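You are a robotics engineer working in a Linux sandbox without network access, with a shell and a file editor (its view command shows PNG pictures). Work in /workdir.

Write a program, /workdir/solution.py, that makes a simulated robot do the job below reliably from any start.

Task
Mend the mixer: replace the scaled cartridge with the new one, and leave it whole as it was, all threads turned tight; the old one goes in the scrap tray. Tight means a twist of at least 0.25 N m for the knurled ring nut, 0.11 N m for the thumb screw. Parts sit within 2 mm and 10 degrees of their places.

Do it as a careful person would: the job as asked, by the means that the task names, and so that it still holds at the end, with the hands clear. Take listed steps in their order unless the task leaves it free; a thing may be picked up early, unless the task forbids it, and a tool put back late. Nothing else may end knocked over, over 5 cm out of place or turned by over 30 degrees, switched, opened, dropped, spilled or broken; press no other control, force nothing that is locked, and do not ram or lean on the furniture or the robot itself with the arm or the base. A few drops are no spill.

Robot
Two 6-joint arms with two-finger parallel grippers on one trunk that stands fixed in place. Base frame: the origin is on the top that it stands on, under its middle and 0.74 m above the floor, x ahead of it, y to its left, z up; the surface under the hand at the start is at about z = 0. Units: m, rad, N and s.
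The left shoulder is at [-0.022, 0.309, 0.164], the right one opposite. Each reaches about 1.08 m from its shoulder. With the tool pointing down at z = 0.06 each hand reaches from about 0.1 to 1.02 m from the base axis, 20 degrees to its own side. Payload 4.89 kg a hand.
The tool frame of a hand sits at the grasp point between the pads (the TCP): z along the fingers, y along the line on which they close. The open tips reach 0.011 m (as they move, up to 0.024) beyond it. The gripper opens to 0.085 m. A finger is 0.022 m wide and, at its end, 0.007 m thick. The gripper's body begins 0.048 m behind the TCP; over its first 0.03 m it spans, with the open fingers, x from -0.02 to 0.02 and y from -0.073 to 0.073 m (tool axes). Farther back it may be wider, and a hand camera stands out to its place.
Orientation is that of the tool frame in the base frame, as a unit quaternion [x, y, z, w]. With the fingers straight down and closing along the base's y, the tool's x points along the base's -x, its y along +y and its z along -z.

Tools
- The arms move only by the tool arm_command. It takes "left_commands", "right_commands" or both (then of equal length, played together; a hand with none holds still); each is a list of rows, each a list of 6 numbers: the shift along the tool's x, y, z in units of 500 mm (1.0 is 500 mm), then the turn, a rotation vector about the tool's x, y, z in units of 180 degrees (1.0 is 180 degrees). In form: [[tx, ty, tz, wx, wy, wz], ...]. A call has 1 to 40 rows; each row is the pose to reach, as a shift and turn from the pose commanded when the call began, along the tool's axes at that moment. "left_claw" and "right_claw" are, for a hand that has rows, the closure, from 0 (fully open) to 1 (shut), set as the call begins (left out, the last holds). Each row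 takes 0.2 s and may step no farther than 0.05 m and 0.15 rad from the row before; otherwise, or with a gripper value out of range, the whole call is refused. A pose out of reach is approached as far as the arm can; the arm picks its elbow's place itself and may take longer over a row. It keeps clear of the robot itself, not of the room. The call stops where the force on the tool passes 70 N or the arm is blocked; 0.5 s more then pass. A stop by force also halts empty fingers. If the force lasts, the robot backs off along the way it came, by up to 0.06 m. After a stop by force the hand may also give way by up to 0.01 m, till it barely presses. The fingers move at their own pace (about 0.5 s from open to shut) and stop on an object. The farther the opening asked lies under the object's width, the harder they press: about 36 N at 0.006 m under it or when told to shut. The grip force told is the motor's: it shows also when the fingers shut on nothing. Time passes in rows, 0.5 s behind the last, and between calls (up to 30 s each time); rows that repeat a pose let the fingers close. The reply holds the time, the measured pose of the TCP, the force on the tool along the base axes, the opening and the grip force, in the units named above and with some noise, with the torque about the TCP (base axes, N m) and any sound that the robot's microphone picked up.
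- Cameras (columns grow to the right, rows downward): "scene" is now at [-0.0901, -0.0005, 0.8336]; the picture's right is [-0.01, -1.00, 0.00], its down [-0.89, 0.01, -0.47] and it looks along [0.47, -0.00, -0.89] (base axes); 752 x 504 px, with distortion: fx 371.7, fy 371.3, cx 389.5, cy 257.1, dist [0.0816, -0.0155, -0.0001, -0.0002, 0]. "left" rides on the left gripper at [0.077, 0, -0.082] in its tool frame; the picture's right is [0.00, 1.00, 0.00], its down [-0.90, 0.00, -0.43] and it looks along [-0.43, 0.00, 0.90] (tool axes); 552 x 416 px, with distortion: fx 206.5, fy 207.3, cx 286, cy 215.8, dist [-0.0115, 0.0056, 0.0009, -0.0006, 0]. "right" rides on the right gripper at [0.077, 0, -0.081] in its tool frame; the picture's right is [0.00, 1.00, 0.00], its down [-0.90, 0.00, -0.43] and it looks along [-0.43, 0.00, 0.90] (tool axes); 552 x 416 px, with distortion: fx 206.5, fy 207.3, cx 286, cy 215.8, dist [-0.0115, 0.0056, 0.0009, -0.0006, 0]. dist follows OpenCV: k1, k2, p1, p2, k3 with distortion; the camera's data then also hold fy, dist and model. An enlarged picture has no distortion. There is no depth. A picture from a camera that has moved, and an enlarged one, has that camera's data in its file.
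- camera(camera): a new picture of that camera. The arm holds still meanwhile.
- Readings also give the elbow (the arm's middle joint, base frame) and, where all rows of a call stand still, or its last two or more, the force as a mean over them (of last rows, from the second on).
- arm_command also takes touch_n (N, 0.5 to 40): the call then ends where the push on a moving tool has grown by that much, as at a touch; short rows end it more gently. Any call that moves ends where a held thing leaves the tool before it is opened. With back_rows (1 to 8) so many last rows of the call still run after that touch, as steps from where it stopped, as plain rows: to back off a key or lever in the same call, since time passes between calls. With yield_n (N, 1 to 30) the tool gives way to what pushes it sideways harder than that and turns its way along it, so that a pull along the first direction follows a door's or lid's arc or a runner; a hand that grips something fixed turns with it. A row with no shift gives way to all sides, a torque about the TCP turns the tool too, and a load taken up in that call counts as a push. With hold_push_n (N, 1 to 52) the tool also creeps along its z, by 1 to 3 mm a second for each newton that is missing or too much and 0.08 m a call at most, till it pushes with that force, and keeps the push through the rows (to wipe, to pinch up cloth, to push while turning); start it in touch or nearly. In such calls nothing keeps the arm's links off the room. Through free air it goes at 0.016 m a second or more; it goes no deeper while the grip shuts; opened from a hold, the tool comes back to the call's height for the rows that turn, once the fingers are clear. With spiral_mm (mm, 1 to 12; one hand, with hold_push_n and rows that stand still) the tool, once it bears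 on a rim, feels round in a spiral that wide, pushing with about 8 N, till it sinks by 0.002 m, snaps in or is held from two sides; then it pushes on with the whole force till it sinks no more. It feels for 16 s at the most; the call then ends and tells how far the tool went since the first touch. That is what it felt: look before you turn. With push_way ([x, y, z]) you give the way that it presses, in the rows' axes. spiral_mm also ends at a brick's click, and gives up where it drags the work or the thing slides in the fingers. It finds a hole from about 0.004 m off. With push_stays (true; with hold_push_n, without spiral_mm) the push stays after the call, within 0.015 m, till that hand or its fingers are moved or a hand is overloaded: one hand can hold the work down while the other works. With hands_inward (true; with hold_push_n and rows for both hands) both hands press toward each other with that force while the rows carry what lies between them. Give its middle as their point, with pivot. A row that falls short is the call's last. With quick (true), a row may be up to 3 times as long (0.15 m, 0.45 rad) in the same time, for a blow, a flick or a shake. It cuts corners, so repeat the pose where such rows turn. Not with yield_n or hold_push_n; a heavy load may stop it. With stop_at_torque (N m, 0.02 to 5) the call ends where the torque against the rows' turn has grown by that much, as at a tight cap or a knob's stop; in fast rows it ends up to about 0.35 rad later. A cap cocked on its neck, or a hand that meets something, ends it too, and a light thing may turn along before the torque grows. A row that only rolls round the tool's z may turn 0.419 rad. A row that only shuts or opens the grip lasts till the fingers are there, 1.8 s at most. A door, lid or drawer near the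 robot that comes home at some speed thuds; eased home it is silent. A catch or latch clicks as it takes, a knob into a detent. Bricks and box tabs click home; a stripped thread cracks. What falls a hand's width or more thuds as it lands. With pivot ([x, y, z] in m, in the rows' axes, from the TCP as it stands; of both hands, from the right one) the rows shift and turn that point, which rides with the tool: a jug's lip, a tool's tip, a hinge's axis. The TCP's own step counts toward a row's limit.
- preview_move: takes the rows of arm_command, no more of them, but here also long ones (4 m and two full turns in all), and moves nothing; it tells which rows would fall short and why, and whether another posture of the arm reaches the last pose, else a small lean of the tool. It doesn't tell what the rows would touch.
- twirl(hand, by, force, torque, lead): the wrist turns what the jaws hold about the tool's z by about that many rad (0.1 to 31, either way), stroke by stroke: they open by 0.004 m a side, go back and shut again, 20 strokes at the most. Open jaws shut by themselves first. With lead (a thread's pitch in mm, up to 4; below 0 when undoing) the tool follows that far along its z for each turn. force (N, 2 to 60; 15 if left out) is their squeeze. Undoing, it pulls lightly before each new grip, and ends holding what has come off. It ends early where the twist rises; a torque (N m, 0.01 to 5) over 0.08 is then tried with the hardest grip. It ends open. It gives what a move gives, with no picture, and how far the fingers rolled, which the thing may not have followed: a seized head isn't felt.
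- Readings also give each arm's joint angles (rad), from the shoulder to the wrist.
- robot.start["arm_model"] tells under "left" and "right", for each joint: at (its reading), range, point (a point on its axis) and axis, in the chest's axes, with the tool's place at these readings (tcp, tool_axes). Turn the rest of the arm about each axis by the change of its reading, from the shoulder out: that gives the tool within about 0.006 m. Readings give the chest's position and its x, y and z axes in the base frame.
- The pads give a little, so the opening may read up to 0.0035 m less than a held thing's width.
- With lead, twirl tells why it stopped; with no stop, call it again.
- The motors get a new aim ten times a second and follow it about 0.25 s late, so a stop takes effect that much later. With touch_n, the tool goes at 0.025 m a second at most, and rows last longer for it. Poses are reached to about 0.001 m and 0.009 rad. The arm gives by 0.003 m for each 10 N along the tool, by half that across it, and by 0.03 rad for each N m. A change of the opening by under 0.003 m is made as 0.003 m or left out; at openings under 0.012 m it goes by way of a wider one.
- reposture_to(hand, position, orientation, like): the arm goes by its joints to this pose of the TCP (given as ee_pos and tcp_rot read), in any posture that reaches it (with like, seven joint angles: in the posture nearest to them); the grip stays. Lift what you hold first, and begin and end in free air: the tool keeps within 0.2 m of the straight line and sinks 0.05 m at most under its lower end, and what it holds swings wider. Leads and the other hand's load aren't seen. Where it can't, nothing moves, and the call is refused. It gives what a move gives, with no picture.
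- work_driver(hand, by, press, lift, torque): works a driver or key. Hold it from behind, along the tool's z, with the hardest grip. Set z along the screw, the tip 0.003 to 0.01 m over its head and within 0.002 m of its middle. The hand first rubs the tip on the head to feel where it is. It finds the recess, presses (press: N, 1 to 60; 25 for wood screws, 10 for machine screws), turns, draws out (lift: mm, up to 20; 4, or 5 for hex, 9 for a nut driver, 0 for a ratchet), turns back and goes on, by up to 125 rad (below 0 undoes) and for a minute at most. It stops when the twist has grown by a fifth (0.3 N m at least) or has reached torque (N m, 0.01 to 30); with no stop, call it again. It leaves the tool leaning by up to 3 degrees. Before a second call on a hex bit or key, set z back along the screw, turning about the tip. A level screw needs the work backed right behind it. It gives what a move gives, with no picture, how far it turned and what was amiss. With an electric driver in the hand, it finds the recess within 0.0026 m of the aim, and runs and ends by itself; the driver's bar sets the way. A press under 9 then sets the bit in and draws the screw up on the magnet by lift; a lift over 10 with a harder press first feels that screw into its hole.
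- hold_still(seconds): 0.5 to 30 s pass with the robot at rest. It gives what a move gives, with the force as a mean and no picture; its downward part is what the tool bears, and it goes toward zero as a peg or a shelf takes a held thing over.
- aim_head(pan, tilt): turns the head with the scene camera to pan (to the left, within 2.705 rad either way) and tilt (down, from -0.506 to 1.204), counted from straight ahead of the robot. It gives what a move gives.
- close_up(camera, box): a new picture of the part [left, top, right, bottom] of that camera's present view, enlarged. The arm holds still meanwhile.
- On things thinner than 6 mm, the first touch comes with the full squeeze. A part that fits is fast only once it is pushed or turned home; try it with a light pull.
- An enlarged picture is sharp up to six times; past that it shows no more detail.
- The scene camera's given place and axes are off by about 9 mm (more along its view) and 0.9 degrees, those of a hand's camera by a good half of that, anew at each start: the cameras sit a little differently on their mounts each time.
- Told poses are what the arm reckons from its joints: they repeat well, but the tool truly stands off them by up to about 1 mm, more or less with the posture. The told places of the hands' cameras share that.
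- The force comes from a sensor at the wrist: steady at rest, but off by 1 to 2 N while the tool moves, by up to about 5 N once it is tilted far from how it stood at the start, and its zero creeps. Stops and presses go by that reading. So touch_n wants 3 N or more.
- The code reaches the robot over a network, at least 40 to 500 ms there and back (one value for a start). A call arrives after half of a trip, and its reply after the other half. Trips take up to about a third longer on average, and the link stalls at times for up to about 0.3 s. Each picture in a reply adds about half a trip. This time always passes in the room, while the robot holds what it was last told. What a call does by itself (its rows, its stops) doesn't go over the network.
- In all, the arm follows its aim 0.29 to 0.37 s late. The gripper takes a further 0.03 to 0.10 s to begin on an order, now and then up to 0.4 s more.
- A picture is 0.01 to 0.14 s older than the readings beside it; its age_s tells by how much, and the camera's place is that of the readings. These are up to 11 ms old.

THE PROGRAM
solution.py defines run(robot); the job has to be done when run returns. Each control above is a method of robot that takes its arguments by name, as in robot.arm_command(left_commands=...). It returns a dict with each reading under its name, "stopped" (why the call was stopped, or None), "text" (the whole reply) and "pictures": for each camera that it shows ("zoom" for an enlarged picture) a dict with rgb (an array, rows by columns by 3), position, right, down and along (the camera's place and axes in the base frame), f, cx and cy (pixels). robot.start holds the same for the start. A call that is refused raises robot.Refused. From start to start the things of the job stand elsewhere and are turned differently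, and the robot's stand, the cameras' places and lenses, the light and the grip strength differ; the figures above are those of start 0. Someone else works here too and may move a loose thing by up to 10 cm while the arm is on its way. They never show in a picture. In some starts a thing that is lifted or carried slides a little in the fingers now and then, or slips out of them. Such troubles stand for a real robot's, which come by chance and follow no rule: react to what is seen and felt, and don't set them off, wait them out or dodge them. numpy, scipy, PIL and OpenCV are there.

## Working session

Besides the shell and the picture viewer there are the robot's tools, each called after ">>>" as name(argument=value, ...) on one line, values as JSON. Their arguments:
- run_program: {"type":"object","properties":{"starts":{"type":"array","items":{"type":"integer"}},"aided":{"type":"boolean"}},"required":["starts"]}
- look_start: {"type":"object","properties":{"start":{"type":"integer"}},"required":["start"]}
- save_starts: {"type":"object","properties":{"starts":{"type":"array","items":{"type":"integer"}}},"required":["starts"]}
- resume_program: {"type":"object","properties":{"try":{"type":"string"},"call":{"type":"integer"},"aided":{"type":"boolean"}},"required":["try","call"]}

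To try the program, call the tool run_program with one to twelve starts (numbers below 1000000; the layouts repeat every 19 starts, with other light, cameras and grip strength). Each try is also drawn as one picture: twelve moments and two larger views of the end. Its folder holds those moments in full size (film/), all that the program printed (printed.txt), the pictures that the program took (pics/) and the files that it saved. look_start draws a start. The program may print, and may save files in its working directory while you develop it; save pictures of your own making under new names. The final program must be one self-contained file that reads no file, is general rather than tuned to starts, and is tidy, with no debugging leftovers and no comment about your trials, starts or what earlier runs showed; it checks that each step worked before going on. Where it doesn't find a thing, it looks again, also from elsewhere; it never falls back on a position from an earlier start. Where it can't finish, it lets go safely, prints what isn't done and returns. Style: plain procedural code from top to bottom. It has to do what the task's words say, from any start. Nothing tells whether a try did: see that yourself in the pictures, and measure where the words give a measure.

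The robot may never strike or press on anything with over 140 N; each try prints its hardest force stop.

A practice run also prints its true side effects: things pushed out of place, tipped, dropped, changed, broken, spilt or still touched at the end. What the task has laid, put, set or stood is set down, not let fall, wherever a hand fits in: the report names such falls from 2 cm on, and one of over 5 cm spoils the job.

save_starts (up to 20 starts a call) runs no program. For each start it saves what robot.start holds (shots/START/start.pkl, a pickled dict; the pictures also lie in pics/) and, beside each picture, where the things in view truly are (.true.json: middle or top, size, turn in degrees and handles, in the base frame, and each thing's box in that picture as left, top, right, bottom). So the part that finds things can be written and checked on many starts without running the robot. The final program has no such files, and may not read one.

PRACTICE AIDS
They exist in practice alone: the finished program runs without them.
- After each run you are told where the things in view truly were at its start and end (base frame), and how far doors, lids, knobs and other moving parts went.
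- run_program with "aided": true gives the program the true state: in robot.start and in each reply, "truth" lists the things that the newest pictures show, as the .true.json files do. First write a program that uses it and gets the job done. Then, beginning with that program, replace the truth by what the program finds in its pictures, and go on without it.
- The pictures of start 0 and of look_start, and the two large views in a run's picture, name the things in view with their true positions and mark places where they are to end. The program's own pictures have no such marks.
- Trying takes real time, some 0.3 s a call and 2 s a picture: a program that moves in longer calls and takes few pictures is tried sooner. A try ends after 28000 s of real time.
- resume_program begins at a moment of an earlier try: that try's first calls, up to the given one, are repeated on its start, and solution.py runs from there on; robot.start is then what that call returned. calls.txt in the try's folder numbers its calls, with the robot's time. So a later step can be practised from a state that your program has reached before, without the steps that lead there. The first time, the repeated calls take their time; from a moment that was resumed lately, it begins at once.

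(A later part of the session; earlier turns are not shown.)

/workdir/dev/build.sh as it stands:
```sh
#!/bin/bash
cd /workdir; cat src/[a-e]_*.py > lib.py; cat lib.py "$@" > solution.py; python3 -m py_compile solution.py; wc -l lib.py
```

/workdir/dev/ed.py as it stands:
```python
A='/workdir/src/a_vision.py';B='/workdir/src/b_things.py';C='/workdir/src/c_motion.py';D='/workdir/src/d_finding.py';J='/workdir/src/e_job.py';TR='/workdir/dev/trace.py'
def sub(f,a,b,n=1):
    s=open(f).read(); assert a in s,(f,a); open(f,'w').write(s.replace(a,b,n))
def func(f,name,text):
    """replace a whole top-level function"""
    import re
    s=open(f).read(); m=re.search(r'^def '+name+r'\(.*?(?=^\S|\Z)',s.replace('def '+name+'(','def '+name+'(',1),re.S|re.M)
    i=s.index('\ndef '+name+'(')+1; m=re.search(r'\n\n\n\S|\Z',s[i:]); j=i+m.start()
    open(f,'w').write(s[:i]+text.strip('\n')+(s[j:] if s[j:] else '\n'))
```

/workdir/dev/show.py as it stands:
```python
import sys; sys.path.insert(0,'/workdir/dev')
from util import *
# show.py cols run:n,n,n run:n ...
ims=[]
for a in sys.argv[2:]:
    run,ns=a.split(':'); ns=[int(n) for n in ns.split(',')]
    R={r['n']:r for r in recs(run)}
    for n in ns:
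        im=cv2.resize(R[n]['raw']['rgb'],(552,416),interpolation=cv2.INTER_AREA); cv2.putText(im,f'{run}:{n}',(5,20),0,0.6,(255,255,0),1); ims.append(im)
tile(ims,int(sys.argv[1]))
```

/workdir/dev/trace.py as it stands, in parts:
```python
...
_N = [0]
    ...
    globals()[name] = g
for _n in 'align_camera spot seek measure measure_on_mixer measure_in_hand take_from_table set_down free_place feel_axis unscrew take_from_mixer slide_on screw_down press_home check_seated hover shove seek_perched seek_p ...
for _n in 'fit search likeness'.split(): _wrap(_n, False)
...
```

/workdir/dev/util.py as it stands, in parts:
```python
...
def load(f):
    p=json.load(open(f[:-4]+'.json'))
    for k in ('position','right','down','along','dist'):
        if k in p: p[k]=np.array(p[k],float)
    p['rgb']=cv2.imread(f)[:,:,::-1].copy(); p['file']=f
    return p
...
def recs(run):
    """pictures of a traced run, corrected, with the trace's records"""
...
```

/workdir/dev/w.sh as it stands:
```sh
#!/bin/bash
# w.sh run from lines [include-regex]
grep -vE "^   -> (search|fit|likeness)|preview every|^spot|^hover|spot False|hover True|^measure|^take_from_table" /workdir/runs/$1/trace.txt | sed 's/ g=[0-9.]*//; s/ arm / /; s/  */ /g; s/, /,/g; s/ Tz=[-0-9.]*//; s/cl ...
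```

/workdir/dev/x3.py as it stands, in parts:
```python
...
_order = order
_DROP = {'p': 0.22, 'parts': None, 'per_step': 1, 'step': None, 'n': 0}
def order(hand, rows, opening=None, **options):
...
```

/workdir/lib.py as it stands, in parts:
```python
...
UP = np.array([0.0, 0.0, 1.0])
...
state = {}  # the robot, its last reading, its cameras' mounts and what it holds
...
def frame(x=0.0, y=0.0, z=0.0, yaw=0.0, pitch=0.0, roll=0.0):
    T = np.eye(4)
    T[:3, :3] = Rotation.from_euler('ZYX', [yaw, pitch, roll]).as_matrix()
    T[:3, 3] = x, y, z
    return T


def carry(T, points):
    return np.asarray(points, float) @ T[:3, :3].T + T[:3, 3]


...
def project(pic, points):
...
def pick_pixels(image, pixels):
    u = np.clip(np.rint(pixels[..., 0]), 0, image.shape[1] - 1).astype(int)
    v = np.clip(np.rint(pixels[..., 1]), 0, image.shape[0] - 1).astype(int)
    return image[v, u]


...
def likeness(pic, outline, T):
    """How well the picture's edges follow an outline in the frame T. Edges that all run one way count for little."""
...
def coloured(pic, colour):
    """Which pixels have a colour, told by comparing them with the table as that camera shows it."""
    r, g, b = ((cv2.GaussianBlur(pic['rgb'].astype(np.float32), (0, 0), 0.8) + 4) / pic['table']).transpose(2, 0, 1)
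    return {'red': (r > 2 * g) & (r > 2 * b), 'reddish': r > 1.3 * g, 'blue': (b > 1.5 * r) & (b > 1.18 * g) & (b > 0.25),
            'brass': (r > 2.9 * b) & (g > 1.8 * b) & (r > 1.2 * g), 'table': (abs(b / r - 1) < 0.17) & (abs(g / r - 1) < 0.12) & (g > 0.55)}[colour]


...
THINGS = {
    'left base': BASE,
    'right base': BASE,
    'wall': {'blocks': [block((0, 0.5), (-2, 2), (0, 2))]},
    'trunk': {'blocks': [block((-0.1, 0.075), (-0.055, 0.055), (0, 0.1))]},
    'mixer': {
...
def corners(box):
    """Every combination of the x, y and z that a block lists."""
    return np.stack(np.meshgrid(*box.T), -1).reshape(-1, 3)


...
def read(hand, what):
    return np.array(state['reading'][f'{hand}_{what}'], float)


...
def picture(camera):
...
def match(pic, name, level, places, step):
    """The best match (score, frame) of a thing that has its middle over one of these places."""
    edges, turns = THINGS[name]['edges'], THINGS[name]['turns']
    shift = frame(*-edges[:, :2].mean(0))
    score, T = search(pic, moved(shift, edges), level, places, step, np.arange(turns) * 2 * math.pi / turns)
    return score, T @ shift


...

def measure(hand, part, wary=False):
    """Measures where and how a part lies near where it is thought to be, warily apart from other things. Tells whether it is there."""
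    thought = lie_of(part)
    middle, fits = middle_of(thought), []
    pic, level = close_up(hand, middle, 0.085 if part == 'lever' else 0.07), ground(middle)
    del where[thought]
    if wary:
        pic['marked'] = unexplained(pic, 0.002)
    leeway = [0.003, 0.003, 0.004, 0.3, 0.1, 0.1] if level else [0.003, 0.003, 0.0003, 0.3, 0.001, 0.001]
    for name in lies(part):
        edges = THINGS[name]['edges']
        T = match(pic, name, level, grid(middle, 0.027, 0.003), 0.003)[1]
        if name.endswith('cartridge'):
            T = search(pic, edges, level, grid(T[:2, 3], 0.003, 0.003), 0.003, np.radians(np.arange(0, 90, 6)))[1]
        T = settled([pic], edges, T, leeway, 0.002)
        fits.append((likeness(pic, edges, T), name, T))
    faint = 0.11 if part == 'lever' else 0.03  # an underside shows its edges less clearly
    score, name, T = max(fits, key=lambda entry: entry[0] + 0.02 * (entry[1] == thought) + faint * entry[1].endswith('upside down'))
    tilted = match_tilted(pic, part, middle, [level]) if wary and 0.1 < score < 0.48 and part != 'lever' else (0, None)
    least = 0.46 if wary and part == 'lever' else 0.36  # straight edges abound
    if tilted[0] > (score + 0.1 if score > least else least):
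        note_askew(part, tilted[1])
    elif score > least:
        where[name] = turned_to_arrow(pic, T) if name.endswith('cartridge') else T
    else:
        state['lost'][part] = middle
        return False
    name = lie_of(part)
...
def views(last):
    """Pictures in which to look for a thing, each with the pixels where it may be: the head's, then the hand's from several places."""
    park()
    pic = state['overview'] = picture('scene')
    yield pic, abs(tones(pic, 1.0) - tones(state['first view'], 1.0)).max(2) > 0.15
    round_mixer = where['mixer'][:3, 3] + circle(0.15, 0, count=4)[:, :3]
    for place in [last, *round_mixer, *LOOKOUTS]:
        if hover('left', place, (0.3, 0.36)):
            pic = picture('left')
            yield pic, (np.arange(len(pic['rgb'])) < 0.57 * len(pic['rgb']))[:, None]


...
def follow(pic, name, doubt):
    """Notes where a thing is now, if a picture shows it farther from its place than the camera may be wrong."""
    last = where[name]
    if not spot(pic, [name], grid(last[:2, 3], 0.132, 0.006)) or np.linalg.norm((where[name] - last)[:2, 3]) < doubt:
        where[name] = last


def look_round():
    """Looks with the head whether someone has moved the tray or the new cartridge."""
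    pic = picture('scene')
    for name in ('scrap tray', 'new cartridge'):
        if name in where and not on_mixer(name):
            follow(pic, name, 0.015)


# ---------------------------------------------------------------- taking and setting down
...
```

```bash
cd /workdir; dev/w.sh 054_start173 'DROP' 400 'SETBACK|-> measure |^shove|^seek |close_up.*lever|-> free|c1.0|TOUCH|T12' 150 | head -70; grep -n -B12 'row 1 steps\|STEP' runs/054_start178/trace.txt | grep -v 'fit\|likeness' | cut -c1-170 | sed -n '60,100p'
```

```text
 #61 close_up left mixer lever:[ 36 -181 22]y75t90
seek lever
 #76 close_up right mixer lever:[ 36 -181 22]y75t90
 #78 close_up right mixer lever:[ 36 -181 22]y75t90
 #80 close_up right mixer lever:[ 36 -181 22]y75t90
 #82 close_up right mixer lever:[ 36 -181 22]y75t90
 #87 close_up left mixer lever:[ 36 -181 22]y75t90
 -> measure False 
 #93 close_up left mixer lever:[ 36 -181 22]y75t90
 -> measure False 
 #96 close_up left mixer lever:[ 36 -181 22]y75t90
 -> measure False 
 #99 close_up left mixer lever:[ 36 -181 22]y75t90
 -> measure False 
 #105 close_up left mixer lever:[ 36 -181 22]y75t90
 -> measure False 
 #108 close_up left mixer lever:[ 36 -181 22]y75t90
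 -> measure False 
 #111 close_up left mixer lever:[ 36 -181 22]y75t90
 -> measure True lever <[214.9 311. 0. ] yaw -88.6 tilt 0.0>
shove lever
 #113 t=322.6 n=28 c1.0 p=[308.6 193.7 71.2] y=7.5 l=59 F=[2.3,-2.8,1.5] w=0.0 
 #115 t=332.5 T12 n=21 p=[237.5 265.6 35.5] y=7.5 l=60 F=[3.3,-3.0,1.5] w=0.0 
seek lever
 #125 close_up left mixer lever:[ 36 -181 22]y75t90
 -> measure True lever <[210. 318.8 -0. ] yaw -87.8 tilt 0.0>
shove lever
 #127 t=379.2 n=28 c1.0 p=[304.1 202.1 71.4] y=7.3 l=59 F=[2.4,-3.4,2.2] w=0.0 
 #129 t=389.1 T12 n=21 p=[233.3 273.4 35.5] y=7.8 l=60 F=[2.6,-3.5,0.6] w=0.0 
seek lever
 #141 close_up right mixer lever:[ 36 -181 22]y75t90
 -> measure False 
 #146 close_up left mixer lever:[ 36 -181 22]y75t90
 -> measure False 
 #149 close_up left mixer lever:[ 36 -181 22]y75t90
 -> measure False 
 #155 close_up left mixer lever:[ 36 -181 22]y75t90
 -> measure False 
 #158 close_up left mixer lever:[ 36 -181 22]y75t90
 -> measure False 
 #161 close_up left mixer lever:[ 36 -181 22]y75t90
 -> measure False 
 #167 close_up left mixer lever:[ 36 -181 22]y75t90
 -> measure False 
 #176 close_up left mixer lever:[ 36 -181 22]y75t90
 -> measure False 
 #191 close_up left mixer lever:[ 36 -181 22]y75t90
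 -> measure False 
 #197 close_up left mixer lever:[ 36 -181 22]y75t90
 -> measure False 
 #200 close_up left mixer lever:[ 36 -181 22]y75t90
 -> measure False 
 #203 close_up left mixer lever:[ 36 -181 22]y75t90
 -> measure False 
 #210 close_up left mixer lever:[ 36 -181 22]y75t90
 -> measure False 
 #213 close_up left mixer lever:[ 36 -181 22]y75t90
 -> measure False 
 #216 close_up left mixer lever:[ 36 -181 22]y75t90
 -> measure False 
 #223 close_up left mixer lever:[ 36 -181 22]y75t90
 -> measure False 
 #226 close_up left mixer lever:[ 36 -181 22]y75t90
 -> measure False 
 #229 close_up left mixer lever:[ 36 -181 22]y75t90
 -> measure False 
 #237 close_up right mixer lever:[ 36 -181 22]y75t90
 -> measure False 
 #257 close_up right mixer lever:[ 36 -181 22]y75t90
 -> measure False 
292-  #110 t=273.1 arm n=2 claw=0.341 p=[296.2  24.9 243.9] y=-91.4 l=-25 F=[0.9, -0.4, 0.0] Tz=-0.07 w=0.0564 g=0.1  
293-  #111 t=274.7 arm n=2 claw=0.195 p=[296.2  24.9 243.8] y=-91.4 l=-25 F=[0.7, -0.2, 0.3] Tz=-0.06 w=0.0684 g=0.1  
294-  #112 preview every row is in reachh
295-  #113 t=276.7 arm n=3 p=[296.1  25.1 274.1] y=-91.4 l=-25 F=[0.6, 0.3, -0.4] Tz=-0.06 w=0.0684 g=0.0  
--
454-   -> measure_in_hand None <[-0.6  0.3 28.2] yaw 179.9 tilt 0.6> world <[294.4  20.7 205.1] yaw 90.3 tilt 0.1>
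455-  #150 t=371.4 arm touch_n=4 n=21 p=[294.5  21.4 202.9] y=-90.4 F=[0.2, 0.3, 0.9] Tz=0.03 w=0.044 g=26.4 row 21: TOUCH 
456-  #151 t=373.6 arm hold_push_n=10 push_way=[0.008490278630967543, 0.0027967976666716608, 0.999960045747619] n=6 p=[294.6  21.4 202.9] y=-90.4 F=[-1.0, 1.7, 8.0] Tz=0.
457-  #152 t=376.1 arm n=2 claw=0.247 p=[294.6  21.4 202.8] y=-90.4 F=[0.1, 0.2, 0.4] Tz=0.04 w=0.0644 g=0.0  
458-  #153 t=377.9 arm n=4 p=[294.5  21.6 238.7] y=-90.4 F=[0.0, 0.4, -0.5] Tz=0.0 w=0.0644 g=0.0  
459-check_seated lever
460-  #154 t=380.0 arm n=5 claw=0.247 p=[294.5  20.  232.7] y=-90.9 F=[0.1, 0.1, 0.1] Tz=0.0 w=0.0644 g=0.0  
461-measure_on_mixer left lever
462-  #155 close_up left mixer lever:[295  60 186]y-90t3
465-   -> measure_on_mixer (<[294.5  20.4 174.8] yaw 89.2 tilt 0.2>, 0.6875) 
466:STEP drop
--
749-   -> take_from_table True 
750-  #224 t=548.0 arm n=1 p=[ 218.4 -184.1   63.2] y=93.6 F=[0.2, -0.1, -1.6] Tz=0.0 w=0.044 g=25.8  
751-  #225 t=549.8 arm n=25 p=[ 228.3 -156.6   87.2] y=115.6 F=[-0.6, -0.1, -1.4] Tz=0.0 w=0.044 g=26.8  left hand out of reach, approached as far as the arm can: row 4 (
752-  #226 preview every row is in reachh
753-  #227 t=552.1 arm n=3 p=[ 228.2 -156.7  116.6] y=115.6 F=[-0.1, 0.5, -1.7] Tz=0.0 w=0.044 g=26.0  
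754-  #228 t=553.4 arm n=1 p=[ 228.2 -156.7  128.6] y=115.6 F=[0.1, 0.1, -1.6] Tz=0.01 w=0.044 g=26.8  
755-  #229 t=554.6 arm n=24 p=[ 229.8 -154.7  129.8] y=116.0 F=[-0.1, -0.1, -1.3] Tz=0.0 w=0.044 g=26.4  left hand out of reach, approached as far as the arm can: row 1 (
756-DROP lever <[292.2  16.5 229.8] yaw 92.7 tilt 0.0>
757-  #230 t=556.2 arm n=2 claw=0.341 p=[ 229.9 -154.7  129.8] y=116.0 F=[-0.2, -0.1, -0.3] Tz=-0.01 w=0.0564 g=0.0  heard: thud
758-  #231 t=557.9 arm n=2 claw=0.195 p=[ 229.9 -154.7  129.8] y=116.0 F=[-0.1, -0.1, -0.2] Tz=-0.01 w=0.0684 g=0.0  
759-  #232 preview every row is in reachh
760-  #233 t=559.8 arm n=3 p=[ 230.2 -154.8  159.4] y=116.0 F=[0.1, 0.4, -0.3] Tz=0.0 w=0.0684 g=0.0  
--
837-   -> measure_in_hand None <[-4.   0.2 31.4] yaw 179.8 tilt 5.4> world <[294.7  17.2 200.9] yaw 90.1 tilt 5.3>
838-  #250 t=611.6 arm touch_n=4 n=20 p=[294.8  21.  205.6] y=-90.2 l=6 F=[-0.1, 0.2, 0.7] Tz=0.03 w=0.044 g=27.0 row 20: TOUCH 
839-  #251 t=613.9 arm hold_push_n=10 push_way=[-0.09609422069564627, 0.00013611079418646838, 0.99537223299766] n=6 p=[294.9  20.9 205.5] y=-90.2 l=6 F=[-1.2, 1.7, 8.2] T
840-  #252 t=616.3 arm n=2 claw=0.247 p=[294.9  20.9 205.6] y=-90.2 l=6 F=[-0.1, 0.5, 0.3] Tz=0.04 w=0.0644 g=0.1  
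841-  #253 t=618.2 arm n=4 p=[294.8  21.9 242.1] y=-90.2 l=6 F=[-0.2, 0.0, -0.2] Tz=0.01 w=0.0644 g=0.0  
842-check_seated lever
843-  #254 t=620.2 arm n=5 claw=0.247 p=[295.   19.6 232.5] y=-90.6 F=[-0.1, 0.7, -0.2] Tz=0.01 w=0.0644 g=0.1  
844-measure_on_mixer left lever
845-  #255 close_up left mixer lever:[295  60 186]y-90t3
848-   -> measure_on_mixer (<[294.6  20.4 174.5] yaw 89.3 tilt 0.0>, 0.6961) 
849:STEP get the hands clear
```

```bash
cd /workdir; cat > dev/e61.py <<'EOF'
import sys,time,re; sys.path.insert(0,'/workdir/dev')
from util import *
import lib; from lib import *
for d in sorted(glob.glob('/workdir/runs/049*')+glob.glob('/workdir/runs/05[034]*')):
    L=open(d+'/trace.txt').read().split('\n'); found=[]
    n=None
    for i,l in enumerate(L):
        m=re.match(r'\s+#(\d+)',l)
        if m: n=int(m.group(1))
        m=re.match(r'\s+-> measure True (lever[a-z ]*) <\[(.*)\] yaw (\S+)',l)
        if m and 'seek True' in L[i+1]: found.append((n,m.group(1).strip(),frame(*np.array(m.group(2).split(),float)/1000,math.radians(float(m.group(3))))))
    if not found: continue
    R={r['n']:r for r in recs(d.split('/')[-1])}
    out=[]
    for n,name,T in found[:14]:
        r=R[n]; p=r['pic']; t=r['true'].get('mixer lever')
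        if not t: continue
        c=carry(T@THINGS[name].get('rest',np.eye(4)),(0.04,0,0.0125)); dist=math.dist(c,t['centre'])
        pts=np.vstack([corners(np.linspace(lo,hi,7)[1:-1])*(1,1,0)+hi*UP for lo,hi in THINGS[name]['blocks'][::2]])
        px=project(p,carry(T,pts))
        out.append(f"{n}{'T' if dist<0.015 else 'F'}:{name[6:12]}:{pick_pixels(coloured(p,'red'),px).mean():.2f}/{pick_pixels(coloured(p,'table'),px).mean():.2f}")
    print(d[-12:],' '.join(out))
EOF
python3 dev/e61.py
```

```text
049_start147 67T::0.00/0.08 313T:upside:0.00/0.00 325T::0.00/0.08 338T::0.00/0.06 351T:upside:0.00/0.06 363T::0.00/0.10 375T:upside:0.00/0.08 387T:upside:0.00/0.06 400T::0.00/0.06 412T:upside:0.00/0.02 426T::0.00/0.10 438T:upside:0.00/0.06 451T::0.00/0.10 463T:upside:0.00/0.04
049_start148 74T::0.00/0.06 277T:upside:0.00/0.00
049_start150 244T::0.00/0.00
049_start152 244T::0.00/0.02
049_start153 301T::0.00/0.00
049_start155 69T:on its:0.00/0.06 284T:on its:0.00/0.02
050_start147 68T:upside:0.00/0.02 287T:upside:0.00/0.00 302T:upside:0.00/0.00 317T:upside:0.00/0.04
050_start151 312T::0.00/0.10
050_start163 299T:upside:0.00/0.00 310T:upside:0.00/0.00
050_start166 235T::0.00/0.00
053_start169 76T:on its:0.00/0.00 177F:on its:0.00/0.68 238F:on its:0.00/1.00 340F:on its:0.00/0.26 362F:on its:0.00/1.00 435F:on its:0.00/1.00 565F:on its:0.00/0.30 591F::0.70/0.00 654F:on its:0.00/0.26
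053_start170 76T::0.00/0.30 101T::0.00/0.20 158F:on its:0.30/0.10 175F:on its:0.22/0.08 195F:on its:0.20/0.08 219F::0.50/0.00 241F::0.56/0.00 255F::0.58/0.00 270F:on its:0.16/0.10 290F:on its:0.24/0.00 316F::0.58/0.00 344F::0.58/0.00 364F::0.70/0.00
053_start172 75T::0.00/0.18 92T:upside:0.00/0.04 118T:upside:0.00/0.02 163T:upside:0.00/0.02 199T:upside:0.00/0.04 355F:on its:0.00/0.50 367T::0.00/0.00 411T::0.00/0.00
053_start173 73T:on its:0.00/0.08 110T:on its:0.00/0.04 124T:on its:0.00/0.02 146T:on its:0.00/0.02 168T:on its:0.00/0.04 193F:on its:0.00/0.42 222T:on its:0.00/0.02 244T:on its:0.00/0.02
053_start176 75T::0.00/0.30 117T:on its:0.08/0.64 233T::0.00/0.42 308T::0.56/0.34 354F::0.40/0.50 377F:on its:0.52/0.40 388F:on its:0.00/0.86 402F:on its:0.00/0.82 414F:upside:0.00/0.10 427F:on its:0.00/0.18 441F::0.00/0.54 465F::0.00/0.48 488F::0.00/0.62 515F:upside:0.30/0.64
054_start169 76T:upside:0.02/0.00 99T:upside:0.02/0.00 111T:upside:0.02/0.00 124T:upside:0.02/0.00 136T::0.00/0.00 146T::0.00/0.00 156T::0.00/0.00 166F:on end:0.02/0.00 185T::0.00/0.00 195T::0.02/0.00 205T::0.02/0.00 216T::0.02/0.00 227T::0.00/0.00 237T::0.02/0.00
054_start170 295F:on its:0.00/0.00
054_start173 111F::0.74/0.00 125F::0.66/0.00
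054_start175 143T::0.00/0.00 170T::0.00/0.00 230T::0.00/0.00 245T::0.00/0.06
054_start178 85T::0.00/0.00 216T::0.00/0.00 240T::0.00/0.00
```

```bash
cd /workdir; python3 - <<'EOF'
import pickle
D=pickle.load(open('/workdir/runs/054_start170/data.pkl','rb')); last=None
for r in D:
    for t in r['truth'] or []:
        if t['name']=='leaflet':
            if t['centre']!=last: print('changed by',r['n'],t['centre'],t['yaw'])
            last=t['centre']; n=r['n']
            print(n,end=' ')
print(D[-1]['where']['leaflet'][:3,3], D[-1]['where']['leaflet'][:2,0])
EOF
dev/w.sh 054_start170 'DROP' 400 'SETBACK|-> measure |^shove|^seek |DROP|-> free|-> match_pr|close_up.*lever|l=[0-9]' 130 | tail -75
```

```text
changed by 7 [0.584, 0.166, 0.133] -80.0
7 9 11 13 15 62 65 68 81 87 93 99 112 115 118 131 137 143 151 changed by 164 [0.591, 0.167, 0.133] -78.0
164 167 170 178 181 184 187 190 193 199 202 205 208 214 217 220 226 229 236 239 242 245 265 268 271 274 277 280 283 289 292 295 298 300 302 304 306 319 322 325 328 331 [0.56904033 0.15041735 0.        ] [0.99026807 0.1391731 ]
 #151 close_up left mixer lever:[245 60 186]y-90t3
DROP lever <[248.2 14.9 220.1] yaw 94.0 tilt 26.7>
 #164 close_up left mixer lever:[492 41 13]y100t0
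 -> match_propped (0.2492,<[244.9 58.3 102.6] yaw 89.0 tilt 10.9>) 
seek lever
 #178 close_up left mixer lever:[492 41 13]y100t0
 -> measure False 
 #181 close_up left mixer lever:[492 41 13]y100t0
 -> measure False 
 #184 close_up left mixer lever:[492 41 13]y100t0
 -> measure False 
 #190 close_up left mixer lever:[492 41 13]y100t0
 -> measure False 
 #193 close_up left mixer lever:[492 41 13]y100t0
 -> measure False 
 #196 close_up left mixer lever:[492 41 13]y100t0
 -> measure False 
 #202 close_up left mixer lever:[492 41 13]y100t0
 -> measure False 
 #205 close_up left mixer lever:[492 41 13]y100t0
 -> measure False 
 #208 close_up left mixer lever:[492 41 13]y100t0
 -> measure False 
 #214 close_up left mixer lever:[492 41 13]y100t0
 -> measure False 
 #217 close_up left mixer lever:[492 41 13]y100t0
 -> measure False 
 #220 close_up left mixer lever:[492 41 13]y100t0
 -> measure False 
 #226 close_up left mixer lever:[492 41 13]y100t0
 -> measure False 
 #229 close_up left mixer lever:[492 41 13]y100t0
 -> measure False 
 #232 close_up left mixer lever:[492 41 13]y100t0
 -> measure False 
 #239 close_up left mixer lever:[492 41 13]y100t0
 -> measure False 
 #242 close_up left mixer lever:[492 41 13]y100t0
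 -> measure False 
 #245 close_up left mixer lever:[492 41 13]y100t0
 -> measure False 
 #252 close_up left mixer lever:[492 41 13]y100t0
 -> measure False 
 #255 close_up left mixer lever:[492 41 13]y100t0
 -> measure False 
 #258 close_up left mixer lever:[492 41 13]y100t0
 -> measure False 
 #265 close_up left mixer lever:[492 41 13]y100t0
 -> measure False 
 #268 close_up left mixer lever:[492 41 13]y100t0
 -> measure False 
 #271 close_up left mixer lever:[492 41 13]y100t0
 -> measure False 
 #277 close_up left mixer lever:[492 41 13]y100t0
 -> measure False 
 #280 close_up left mixer lever:[492 41 13]y100t0
 -> measure False 
 #283 close_up left mixer lever:[492 41 13]y100t0
 -> measure False 
 #289 close_up left mixer lever:[492 41 13]y100t0
 -> measure False 
 #292 close_up left mixer lever:[492 41 13]y100t0
 -> measure False 
 #295 close_up left mixer lever:[492 41 13]y100t0
 -> measure True lever on its right <[559.4 384.2 -0. ] yaw 12.3 tilt 0.0>
shove lever
seek lever
 #319 close_up left mixer lever:[492 41 13]y100t0
 -> measure False 
 #322 close_up left mixer lever:[492 41 13]y100t0
 -> measure False 
 #328 close_up left mixer lever:[492 41 13]y100t0
 -> measure False 
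 #331 close_up left mixer lever:[492 41 13]y100t0
 -> measure False 
```

```bash
cd /workdir; python3 - <<'EOF'
import sys; sys.path.insert(0,'/workdir/dev')
from util import *
print([(r['n'],r['camera']) for r in recs('054_start170') if r['n']>164 and r['caller'][0]=='seek'])
print([(r['n'],r['camera']) for r in recs('054_start173') if r['n']<164 and r['caller'] and r['caller'][0]=='seek'])
EOF
```

```text
[(175, 'scene'), (187, 'left'), (199, 'left'), (211, 'left'), (223, 'left'), (236, 'left'), (249, 'left'), (262, 'left'), (274, 'left'), (286, 'left'), (316, 'scene'), (325, 'left')]
[(72, 'scene'), (90, 'left'), (102, 'left'), (119, 'scene'), (122, 'left'), (133, 'scene'), (136, 'left'), (152, 'left')]
```

```bash
cd /workdir; python3 dev/show.py 3 054_start170:175,187,211,295 054_start173:72,90
```

```text
(no output)
```

View /workdir/m1.png

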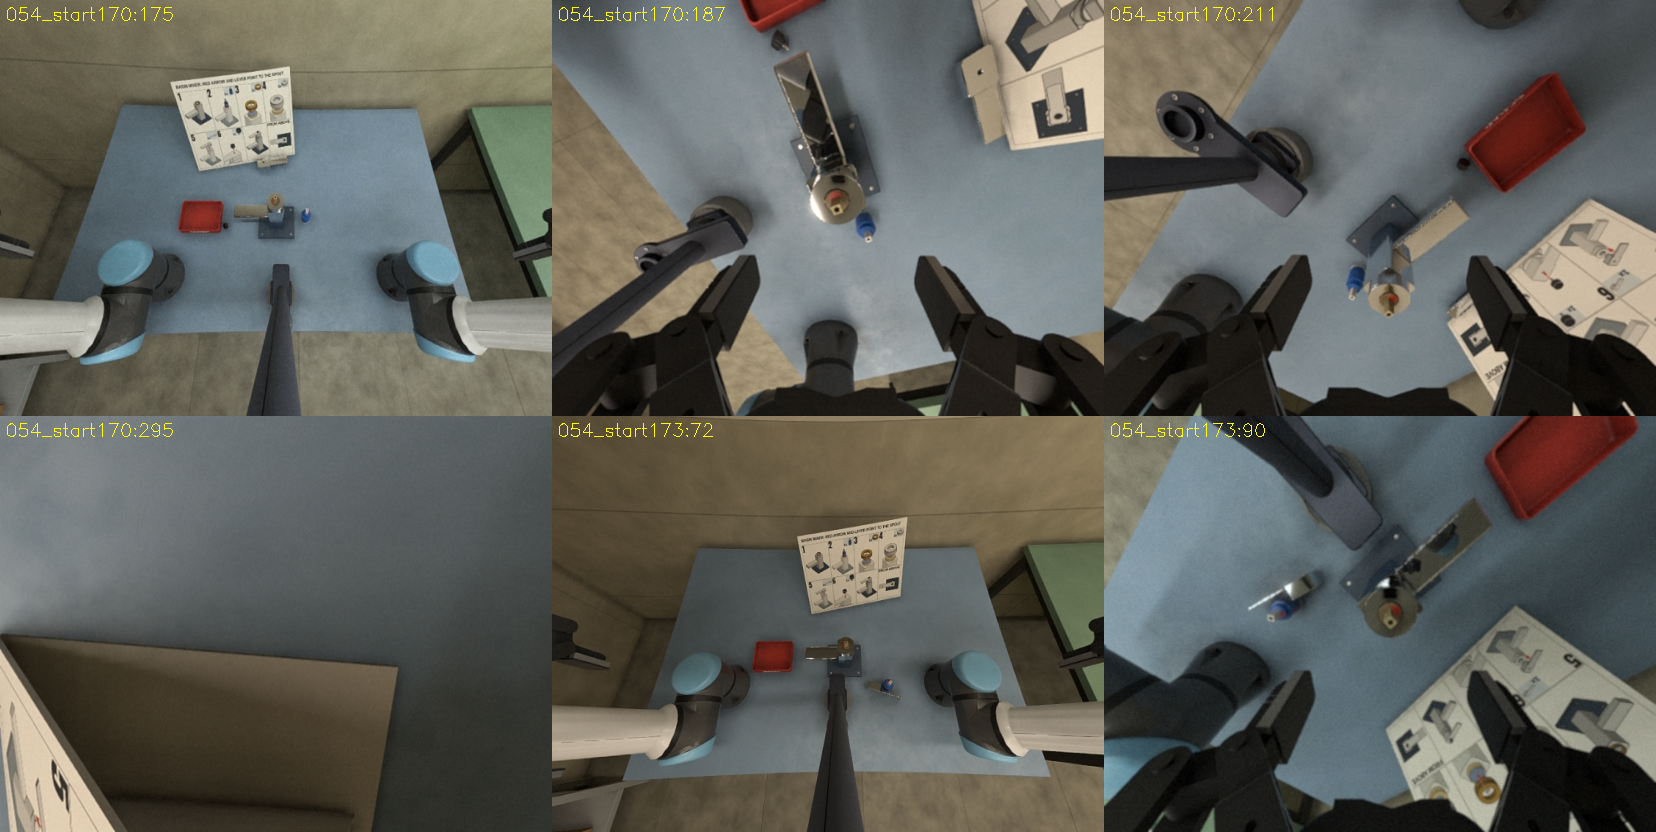

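```bash
cd /workdir; cat > dev/p.py <<'EOF'
import sys; sys.path.insert(0,'/workdir/dev')
from ed import *
sub(D,'''def measure(hand, part, wary=False):''','''def see_through(pic, name, T):
    """The share of the lever's top faces, in the frame T, where the picture shows the table or the tray instead."""
    tops = [corners(np.linspace(low, high, 7)[1:-1]) * (1, 1, 0) + high * UP for low, high in THINGS[name]['blocks'][::2]]
    return pick_pixels(coloured(pic, 'red') | coloured(pic, 'table'), project(pic, carry(T, np.vstack(tops)))).mean()


def measure(hand, part, wary=False):''')
sub(D,"""        fits.append((likeness(pic, edges, T), name, T))
    faint""","""        doubt = 0.5 * max(see_through(pic, name, T) - 0.2, 0) if wary and part == 'lever' else 0
        fits.append((likeness(pic, edges, T) - doubt, name, T))
    faint""")
sub(D,"least = 0.46 if wary","least = 0.44 if wary")
sub(D,"    pic = state['overview'] = picture('scene')\n","    pic = state['overview'] = look_round()\n")
sub(D,'''    """Looks with the head whether someone has moved the tray or the new cartridge."""''','''    """Looks with the head whether someone has moved the tray or the new cartridge. Returns the picture."""''')
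sub(D,"""            follow(pic, name, 0.015)
""","""            follow(pic, name, 0.015)
    return pic
""")
EOF
python3 dev/p.py
cat > dev/x8.py <<'EOF'

class _Cap(Exception): pass
_call2 = call
def call(control, **a):
    if _N[0] > 600: raise _Cap()
    return _call2(control, **a)
_run2 = run
def run(robot):
    try: _run2(robot)
    except _Cap: print('CAP')
EOF
sed -i "s/'p': 0.22/'p': 0.12/" dev/x3.py; sed -i "s/press_home check_seated hover/press_home check_seated square_up hover/" dev/trace.py; dev/build.sh dev/trace.py dev/x3.py dev/x8.py
```

```text
1690 lib.py
```

>>> run_program(starts=[174,167,168,171,172,176,161,162], aided=true)

```text
start 174: the program ran to its end; ended at 633 s after 272 calls; force stops 0; side effects: none; picture: runs/055_start174/film.png
truly, at the start (base frame, m): new cartridge middle [0.243, -0.1, 0.042], turned 142.0 degrees; mixer lever middle [0.245, 0.059, 0.188], turned -90.0 degrees; chrome shroud middle [0.245, 0.02, 0.161], turned -90.0 degrees; thumb screw middle [0.245, 0.02, 0.199], turned -90.0 degrees; scrap top [0.26, 0.31, 0.004], turned -90.0 degrees
truly, at the end (base frame, m): mixer lever middle [0.245, 0.06, 0.187], turned -90.0 degrees; chrome shroud middle [0.245, 0.02, 0.161], turned -38.0 degrees; thumb screw middle [0.245, 0.02, 0.199], turned 53.0 degrees; scaled cartridge middle [0.258, 0.295, 0.046], turned 50.0 degrees; scrap top [0.26, 0.31, 0.004], turned -90.0 degrees
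DROP lever <[244.9  20.2 203.3] yaw 89.9 tilt 0.0>
While trying to take off the lever: the lever slipped out of the fingers.
DROP shroud <[245.   20.  171.7] yaw 89.9 tilt 0.2>
While trying to take off the shroud: the shroud slipped out of the fingers.
The mixer is mended.
calls 272 time 633.3

start 167: the program ran to its end; ended at 1369 s after 601 calls; force stops 0; side effects: none; picture: runs/055_start167/film.png
truly, at the start (base frame, m): new cartridge middle [0.359, -0.043, 0.042], turned -169.0 degrees; mixer lever middle [0.295, -0.09, 0.188], turned -90.0 degrees; chrome shroud middle [0.295, -0.13, 0.161], turned -90.0 degrees; thumb screw middle [0.295, -0.13, 0.199], turned -90.0 degrees; scrap top [0.31, 0.16, 0.004], turned -90.0 degrees; leaflet middle [0.622, -0.11, 0.133], turned -106.0 degrees; scrap tray middle [0.31, 0.16, 0.016], turned -90.0 degrees
truly, at the end (base frame, m): new cartridge middle [0.295, -0.13, 0.153], turned -91.0 degrees; mixer lever middle [0.222, -0.137, 0.064], turned -163.0 degrees; chrome shroud middle [0.295, -0.13, 0.161], turned -65.0 degrees; thumb screw middle [0.134, -0.252, 0.008], turned -12.0 degrees; scaled cartridge middle [0.31, 0.16, 0.046], turned -60.0 degrees; scrap top [0.31, 0.16, 0.004], turned -90.0 degrees
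DROP lever <[ 191.1 -141.4  193.4] yaw 164.3 tilt 0.2>
While trying to take off the lever: the lever slipped out of the fingers.
While trying to take off the lever: the lever is nowhere to be seen.
While trying to take off the lever: the left hand cannot reach where it should go.
DROP ring nut <[ 294.9 -129.4  183.6] yaw 89.8 tilt 0.0>
While trying to take off the ring nut: the ring nut slipped out of the fingers.
While trying to take off the ring nut: the ring nut slipped out of the fingers.
DROP shroud <[ 140.4 -139.8   11.8] yaw -0.6 tilt 0.1>
While trying to fit the shroud: the shroud slipped out of the fingers.
While trying to fit the lever: the fingers did not get the lever on end.
calls 601 time 1364.8
CAP

start 168: the program ran to its end; ended at 892 s after 362 calls; force stops 0; side effects: none; picture: runs/055_start168/film.png
truly, at the start (base frame, m): new cartridge middle [0.285, -0.379, 0.042], turned 178.0 degrees; mixer lever middle [0.245, -0.09, 0.188], turned -90.0 degrees; chrome shroud middle [0.245, -0.13, 0.161], turned -90.0 degrees; thumb screw middle [0.245, -0.13, 0.199], turned -90.0 degrees; scrap top [0.26, 0.16, 0.004], turned -90.0 degrees; leaflet middle [0.444, -0.179, 0.133], turned -87.0 degrees
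truly, at the end (base frame, m): mixer lever middle [0.244, -0.09, 0.187], turned -89.0 degrees; chrome shroud middle [0.245, -0.13, 0.161], turned 173.0 degrees; thumb screw middle [0.245, -0.13, 0.199], turned 45.0 degrees; scaled cartridge middle [0.253, 0.155, 0.021], turned -41.0 degrees; scrap top [0.26, 0.162, 0.004], turned -90.0 degrees
DROP lever <[ 244.5 -129.4  195.3] yaw 90.1 tilt 0.0>
While trying to take off the lever: the lever slipped out of the fingers.
While trying to put the old cartridge in the scrap tray: the old cartridge slipped out of the fingers.
DROP ring nut <[559.5 119.6  11.9] yaw -0.9 tilt 0.0>
While trying to fit the ring nut and turn it tight: the ring nut slipped out of the fingers.
The mixer is mended.
calls 362 time 891.8

start 171: the program ran to its end; ended at 691 s after 260 calls; force stops 0; side effects: none; picture: runs/055_start171/film.png
truly, at the start (base frame, m): new cartridge middle [0.233, -0.302, 0.042], turned -6.0 degrees; mixer lever middle [0.245, -0.09, 0.188], turned -90.0 degrees; chrome shroud middle [0.245, -0.13, 0.161], turned -90.0 degrees; thumb screw middle [0.245, -0.13, 0.199], turned -90.0 degrees; scrap top [0.26, 0.16, 0.004], turned -90.0 degrees; leaflet middle [0.519, -0.174, 0.133], turned -98.0 degrees
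truly, at the end (base frame, m): new cartridge middle [0.245, -0.13, 0.153], turned -91.0 degrees; mixer lever middle [0.245, -0.09, 0.187], turned -91.0 degrees; chrome shroud middle [0.245, -0.13, 0.161], turned 163.0 degrees; thumb screw middle [0.245, -0.13, 0.199], turned 48.0 degrees; scaled cartridge middle [0.259, 0.159, 0.046], turned 29.0 degrees; scrap top [0.26, 0.16, 0.004], turned -90.0 degrees
DROP lever <[ 100.9 -220.6   12.4] yaw -164.1 tilt 0.1>
While trying to fit the lever: the lever slipped out of the fingers.
The mixer is mended.
calls 260 time 690.7

start 172: the program ran to its end; ended at 631 s after 301 calls; force stops 0; side effects: none; picture: runs/055_start172/film.png
truly, at the start (base frame, m): new cartridge middle [0.336, -0.361, 0.042], turned -16.0 degrees; mixer lever middle [0.295, -0.14, 0.188], turned -90.0 degrees; chrome shroud middle [0.295, -0.18, 0.161], turned -90.0 degrees; thumb screw middle [0.295, -0.18, 0.199], turned -90.0 degrees; scrap top [0.31, 0.11, 0.004], turned -90.0 degrees; leaflet middle [0.544, -0.214, 0.133], turned -106.0 degrees
truly, at the end (base frame, m): new cartridge middle [0.295, -0.18, 0.153], turned -90.0 degrees; mixer lever middle [0.295, -0.14, 0.187], turned -90.0 degrees; knurled ring nut middle [0.295, -0.18, 0.158], turned 50.0 degrees; chrome shroud middle [0.295, -0.18, 0.161], turned 155.0 degrees; thumb screw middle [0.295, -0.18, 0.199], turned 45.0 degrees; scaled cartridge middle [0.31, 0.11, 0.046], turned 25.0 degrees; scrap top [0.31, 0.11, 0.004], turned -90.0 degrees
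DROP new cartridge <[ 336.4 -360.4   11.4] yaw 164.2 tilt 0.1>
While trying to fit the new cartridge: the new cartridge slipped out of the fingers.
DROP ring nut <[139.8 119.6  12.5] yaw -1.2 tilt 0.0>
While trying to fit the ring nut and turn it tight: the ring nut slipped out of the fingers.
The mixer is mended.
calls 301 time 631.2

start 176: the program ran to its end; ended at 660 s after 292 calls; force stops 0; side effects: none; picture: runs/055_start176/film.png
truly, at the start (base frame, m): new cartridge middle [0.221, -0.317, 0.042], turned -36.0 degrees; mixer lever middle [0.195, -0.14, 0.188], turned -90.0 degrees; chrome shroud middle [0.195, -0.18, 0.161], turned -90.0 degrees; thumb screw middle [0.195, -0.18, 0.199], turned -90.0 degrees; scrap top [0.21, 0.11, 0.004], turned -90.0 degrees; leaflet middle [0.498, -0.033, 0.133], turned -83.0 degrees
truly, at the end (base frame, m): mixer lever middle [0.195, -0.14, 0.187], turned -90.0 degrees; knurled ring nut middle [0.195, -0.18, 0.158], turned 112.0 degrees; chrome shroud middle [0.195, -0.18, 0.161], turned 151.0 degrees; thumb screw middle [0.195, -0.18, 0.199], turned 46.0 degrees; scaled cartridge middle [0.21, 0.109, 0.046], turned 24.0 degrees; scrap top [0.21, 0.11, 0.004], turned -90.0 degrees
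DROP ring nut <[ 195.  -179.7  184.3] yaw 89.8 tilt 0.0>
While trying to take off the ring nut: the ring nut slipped out of the fingers.
DROP ring nut <[480.1 278.8  12.6] yaw -0.8 tilt 0.0>
While trying to fit the ring nut and turn it tight: the ring nut slipped out of the fingers.
DROP lever <[  41.8 -179.4    7.4] yaw -169.1 tilt 0.1>
While trying to fit the lever: the lever slipped out of the fingers.
The mixer is mended.
calls 292 time 660.5

start 161: the program ran to its end; ended at 970 s after 387 calls; force stops 0; side effects: none; picture: runs/055_start161/film.png
truly, at the start (base frame, m): new cartridge middle [0.436, -0.289, 0.042], turned -174.0 degrees; mixer lever middle [0.295, -0.14, 0.188], turned -90.0 degrees; chrome shroud middle [0.295, -0.18, 0.161], turned -90.0 degrees; thumb screw middle [0.295, -0.18, 0.199], turned -90.0 degrees; scrap top [0.31, 0.11, 0.004], turned -90.0 degrees; leaflet middle [0.552, -0.025, 0.133], turned -106.0 degrees
truly, at the end (base frame, m): mixer lever middle [0.295, -0.14, 0.187], turned -90.0 degrees; knurled ring nut middle [0.295, -0.18, 0.158], turned 97.0 degrees; chrome shroud middle [0.295, -0.18, 0.161], turned 160.0 degrees; thumb screw middle [0.295, -0.18, 0.199], turned 47.0 degrees; scaled cartridge middle [0.31, 0.109, 0.046], turned 26.0 degrees; scrap top [0.31, 0.11, 0.004], turned -90.0 degrees
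While trying to take off the shroud: the shroud slipped out of the fingers.
DROP old cartridge <[ 294.7 -179.1  152.5] yaw 90.0 tilt 0.0>
While trying to put the old cartridge in the scrap tray: the old cartridge slipped out of the fingers.
While trying to fit the ring nut and turn it tight: the ring nut slipped out of the fingers.
DROP ring nut <[399.3 260.7  12.4] yaw -0.6 tilt 0.0>
While trying to fit the ring nut and turn it tight: the ring nut slipped out of the fingers.
DROP shroud on edge <[165.2 -29.1  25.1] yaw -57.7 tilt 0.5>
While trying to fit the shroud: the shroud on edge slipped out of the fingers.
The mixer is mended.
calls 387 time 969.6

start 162: the program ran to its end; ended at 606 s after 257 calls; force stops 0; side effects: none; picture: runs/055_start162/film.png
truly, at the start (base frame, m): new cartridge middle [0.213, -0.364, 0.042], turned 124.0 degrees; mixer lever middle [0.195, -0.09, 0.188], turned -90.0 degrees; chrome shroud middle [0.195, -0.13, 0.161], turned -90.0 degrees; thumb screw middle [0.195, -0.13, 0.199], turned -90.0 degrees; scrap top [0.21, 0.16, 0.004], turned -90.0 degrees; leaflet middle [0.483, -0.192, 0.133], turned -78.0 degrees
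truly, at the end (base frame, m): mixer lever middle [0.196, -0.09, 0.187], turned -91.0 degrees; knurled ring nut middle [0.195, -0.13, 0.158], turned -110.0 degrees; chrome shroud middle [0.195, -0.13, 0.161], turned -179.0 degrees; thumb screw middle [0.195, -0.13, 0.199], turned 46.0 degrees; scaled cartridge middle [0.21, 0.159, 0.046], turned -61.0 degrees; scrap top [0.21, 0.16, 0.004], turned -90.0 degrees
DROP ring nut <[303.8 -10.2 175.8] yaw 20.0 tilt 0.4>
While trying to fit the ring nut and turn it tight: the ring nut slipped out of the fingers.
The mixer is mended.
calls 257 time 606.2
```

```bash
cd /workdir; grep -h -A14 '^check_seated new' runs/055_*/trace.txt | grep -E 'measure_on_mixer \(|square_up' | cut -c1-120; echo; dev/w.sh 055_start167 'DROP lever' 900 'SETBACK|-> measure (True )?lever|-> measure True lever|^shove|^seek |DROP|STEP|-> free|-> match_pr|-> spot True lever|short|blocked' 150 | grep -v preview | head -110
```

```text
   -> measure_on_mixer (<[ 295.2 -179.9  111.9] yaw 89.5 tilt 0.2>, 0.6037) 
   -> measure_on_mixer (<[ 195.  -129.7  111.6] yaw 90.3 tilt 0.4>, 0.6260) 
   -> measure_on_mixer (<[ 295.  -129.6  111.7] yaw 89.2 tilt 0.4>, 0.5948) 
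   -> measure_on_mixer (<[ 244.7 -129.5  111.8] yaw 90.3 tilt 0.4>, 0.6060) 
   -> measure_on_mixer (<[ 245.2 -130.4  111.5] yaw 89.5 tilt 0.4>, 0.5813) 
   -> measure_on_mixer (<[ 294.9 -179.9  111.8] yaw 90.8 tilt 0.3>, 0.6738) 
   -> measure_on_mixer (<[245.1  20.1 111.7] yaw 88.1 tilt 0.2>, 0.5907) 
square_up new cartridge
   -> measure_on_mixer (<[ 194.8 -179.8  111.9] yaw 89.5 tilt 0.3>, 0.5940) 

DROP lever <[ 191.1 -141.4 193.4] yaw 164.3 tilt 0.2> [('set_down','left')]
 SETBACK in set_down the lever slipped out of the fingers
 -> match_propped (0.2346,<[ 295.7 -111.4 135. ] yaw 91.3 tilt 32.5>) 
seek lever
 -> spot True lever on end <[ 201.8 -124.7 0. ] yaw -167.0 tilt 0.0>
 -> spot True lever on its left <[221.4 -94.1 0. ] yaw -97.0 tilt 0.0>
 -> spot True lever on end <[ 214.1 -139.7 0. ] yaw -3.0 tilt 0.0>
 -> spot True lever on its left <[254.4 125. 0. ] yaw -84.0 tilt 0.0>
 -> spot True lever on its left <[253. 141.3 0. ] yaw -87.0 tilt 0.0>
 -> spot True lever on its left <[251.6 153. 0. ] yaw 96.0 tilt 0.0>
 -> spot True lever on its left <[383. 161.3 0. ] yaw -87.0 tilt 0.0>
 -> spot True lever on its left <[283. 151.3 0. ] yaw -87.0 tilt 0.0>
 -> spot True lever on its right <[376.2 155.5 0. ] yaw -90.0 tilt 0.0>
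 -> spot True lever on end <[203.4 -86.2 0. ] yaw -104.0 tilt 0.0>
 -> spot True lever on its left <[ 244.3 -136.2 0. ] yaw -33.0 tilt 0.0>
 -> spot True lever on its right <[255. 164.7 0. ] yaw 87.0 tilt 0.0>
 -> spot True lever on its left <[ -29.8 -169.5 0. ] yaw 90.0 tilt 0.0>
 -> spot True lever on its right <[ -29.8 -164.5 0. ] yaw -90.0 tilt 0.0>
 -> spot True lever on its left <[ -29.8 -153.5 0. ] yaw 90.0 tilt 0.0>
 #175 t=378.6 n=7 c0.0 p=[ -34.3 -151.1 266.1] y=3.6 F=[0.1,-0.2,-0.4] w=0.0852 left hand out of reach,approached as far as the arm can: row 4 (row 4:
 -> spot True lever on its right <[384.2 129.5 0. ] yaw -90.0 tilt 0.0>
 -> spot True lever on its left <[385.7 111.5 0. ] yaw -90.0 tilt 0.0>
 -> spot True lever on its right <[379.9 116.9 0. ] yaw -97.0 tilt 0.0>
 -> spot True lever on its left <[ 242.4 -128.1 0. ] yaw 66.0 tilt 0.0>
 -> spot True lever on its left <[ 228.4 -156. 0. ] yaw -117.0 tilt 0.0>
 -> spot True lever on its left <[ -20.5 -209.7 0. ] yaw 87.0 tilt 0.0>
 -> spot True lever on its left <[377.9 145.1 0. ] yaw 97.0 tilt 0.0>
 -> spot True lever on its right <[384.2 99.5 0. ] yaw -90.0 tilt 0.0>
 -> spot True lever on its right <[381.4 168.1 0. ] yaw 97.0 tilt 0.0>
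 -> spot True lever on its right <[283. 175.3 0. ] yaw -93.0 tilt 0.0>
 -> spot True lever on its right <[385. 186.7 0. ] yaw 87.0 tilt 0.0>
 -> spot True lever on its left <[284.2 178.5 0. ] yaw 90.0 tilt 0.0>
 -> spot True lever on its left <[645.5 600.3 0. ] yaw 180.0 tilt 0.0>
 -> spot True lever on its left <[621.5 602.3 0. ] yaw 180.0 tilt 0.0>
 -> spot True lever on its left <[603.5 600.3 0. ] yaw 180.0 tilt 0.0>
 -> match_propped (0.2061,<[ 299.8 -122.9 202.1] yaw 100.4 tilt 89.2>) 
seek lever
 -> spot True lever on end <[ 200.4 -128. 0. ] yaw 20.0 tilt 0.0>
 -> spot True lever on its left <[221.4 -94.1 0. ] yaw -97.0 tilt 0.0>
 -> spot True lever on end <[ 214.1 -139.7 0. ] yaw -3.0 tilt 0.0>
 -> spot True lever on its left <[352.7 613. 0. ] yaw 3.0 tilt 0.0>
 -> spot True lever on its left <[322.7 611. 0. ] yaw 3.0 tilt 0.0>
 -> spot True lever on its left <[270.5 609.8 0. ] yaw -0.0 tilt 0.0>
 -> spot True lever on its left <[383. 157.3 0. ] yaw -87.0 tilt 0.0>
 -> spot True lever on its right <[282.2 147.5 0. ] yaw -90.0 tilt 0.0>
 -> spot True lever on its right <[377.5 157.7 0. ] yaw -87.0 tilt 0.0>
 -> spot True lever on end <[203.7 -86.3 0. ] yaw -107.0 tilt 0.0>
 -> spot True lever on its left <[ 242. -131.6 0. ] yaw -27.0 tilt 0.0>
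 -> spot True lever on its left <[255. 157.3 0. ] yaw -87.0 tilt 0.0>
 -> spot True lever on its right <[ -29.8 -156.5 0. ] yaw -90.0 tilt 0.0>
 -> spot True lever on its right <[ -29.8 -138.5 0. ] yaw -90.0 tilt 0.0>
 -> spot True lever on end <[-45. 165.8 0. ] yaw -100.0 tilt 0.0>
 #346 t=827.7 n=21 c0.0 p=[ 51.3 8. 239.6] y=-74.6 F=[0.8,-0.5,-0.1] w=0.0852 left hand out of reach,approached as far as the arm can: row 12 (row 12:
 #347 t=828.7 n=10 p=[ 51.4 7.8 239.7] y=-74.6 F=[0.6,0.0,0.1] w=0.0852 left hand out of reach,approached as far as the arm can: row 1 (row 1: the arm
 SETBACK in hover the left hand cannot reach where it should go
 SETBACK in seek the left hand cannot reach where it should go
STEP take off the shroud
 -> free_place <[ 140. -140. 0.] yaw 168.3 tilt 0.0> 
STEP take off the ring nut
DROP ring nut <[ 294.9 -129.4 183.6] yaw 89.8 tilt 0.0> [('take_from_mixer','ring nut')]
 SETBACK in take_from_mixer the ring nut slipped out of the fingers
 SETBACK in take_from_mixer the ring nut slipped out of the fingers
 -> free_place <[460. 20. 0.] yaw -47.9 tilt 0.0> 
STEP put the old cartridge in the scrap tray
STEP fit the new cartridge
STEP fit the ring nut and turn it tight
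STEP fit the shroud
DROP shroud <[ 140.4 -139.8 11.8] yaw -0.6 tilt 0.1> [('take_from_table','left','shroud')]
 SETBACK in take_from_table the shroud slipped out of the fingers
seek shroud
STEP fit the lever
 SETBACK in take_from_table the fingers did not get the lever on end
seek lever
 -> spot True lever on its right <[-45.9 554.6 0. ] yaw 7.0 tilt 0.0>
 -> spot True lever on its right <[-22.2 563.4 0. ] yaw 20.0 tilt 0.0>
 -> spot True lever on its left <[-34.1 558.6 0. ] yaw 14.0 tilt 0.0>
 -> spot True lever on its left <[-51.2 163.2 0. ] yaw -86.0 tilt 0.0>
 -> spot True lever on its left <[-51.2 135.2 0. ] yaw -86.0 tilt 0.0>
 -> spot True lever on its left <[ -51.9 -155.1 0. ] yaw -83.0 tilt 0.0>
 -> spot True lever on its left <[ 3.5 226.3 0. ] yaw 87.0 tilt 0.0>
 -> spot True lever on its right <[ 4.2 235.5 0. ] yaw -90.0 tilt 0.0>
 -> spot True lever on its left <[ 3.7 203.5 0. ] yaw -90.0 tilt 0.0>
 -> spot True lever on end <[ 203. -100.2 0. ] yaw -80.0 tilt 0.0>
 -> spot True lever on its right <[ 244.4 -133.6 0. ] yaw -30.0 tilt 0.0>
 -> spot True lever on end <[ 223.7 -141.5 0. ] yaw 67.0 tilt 0.0>
 -> spot True lever on its right <[ -29.8 -140.5 0. ] yaw -90.0 tilt 0.0>
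```

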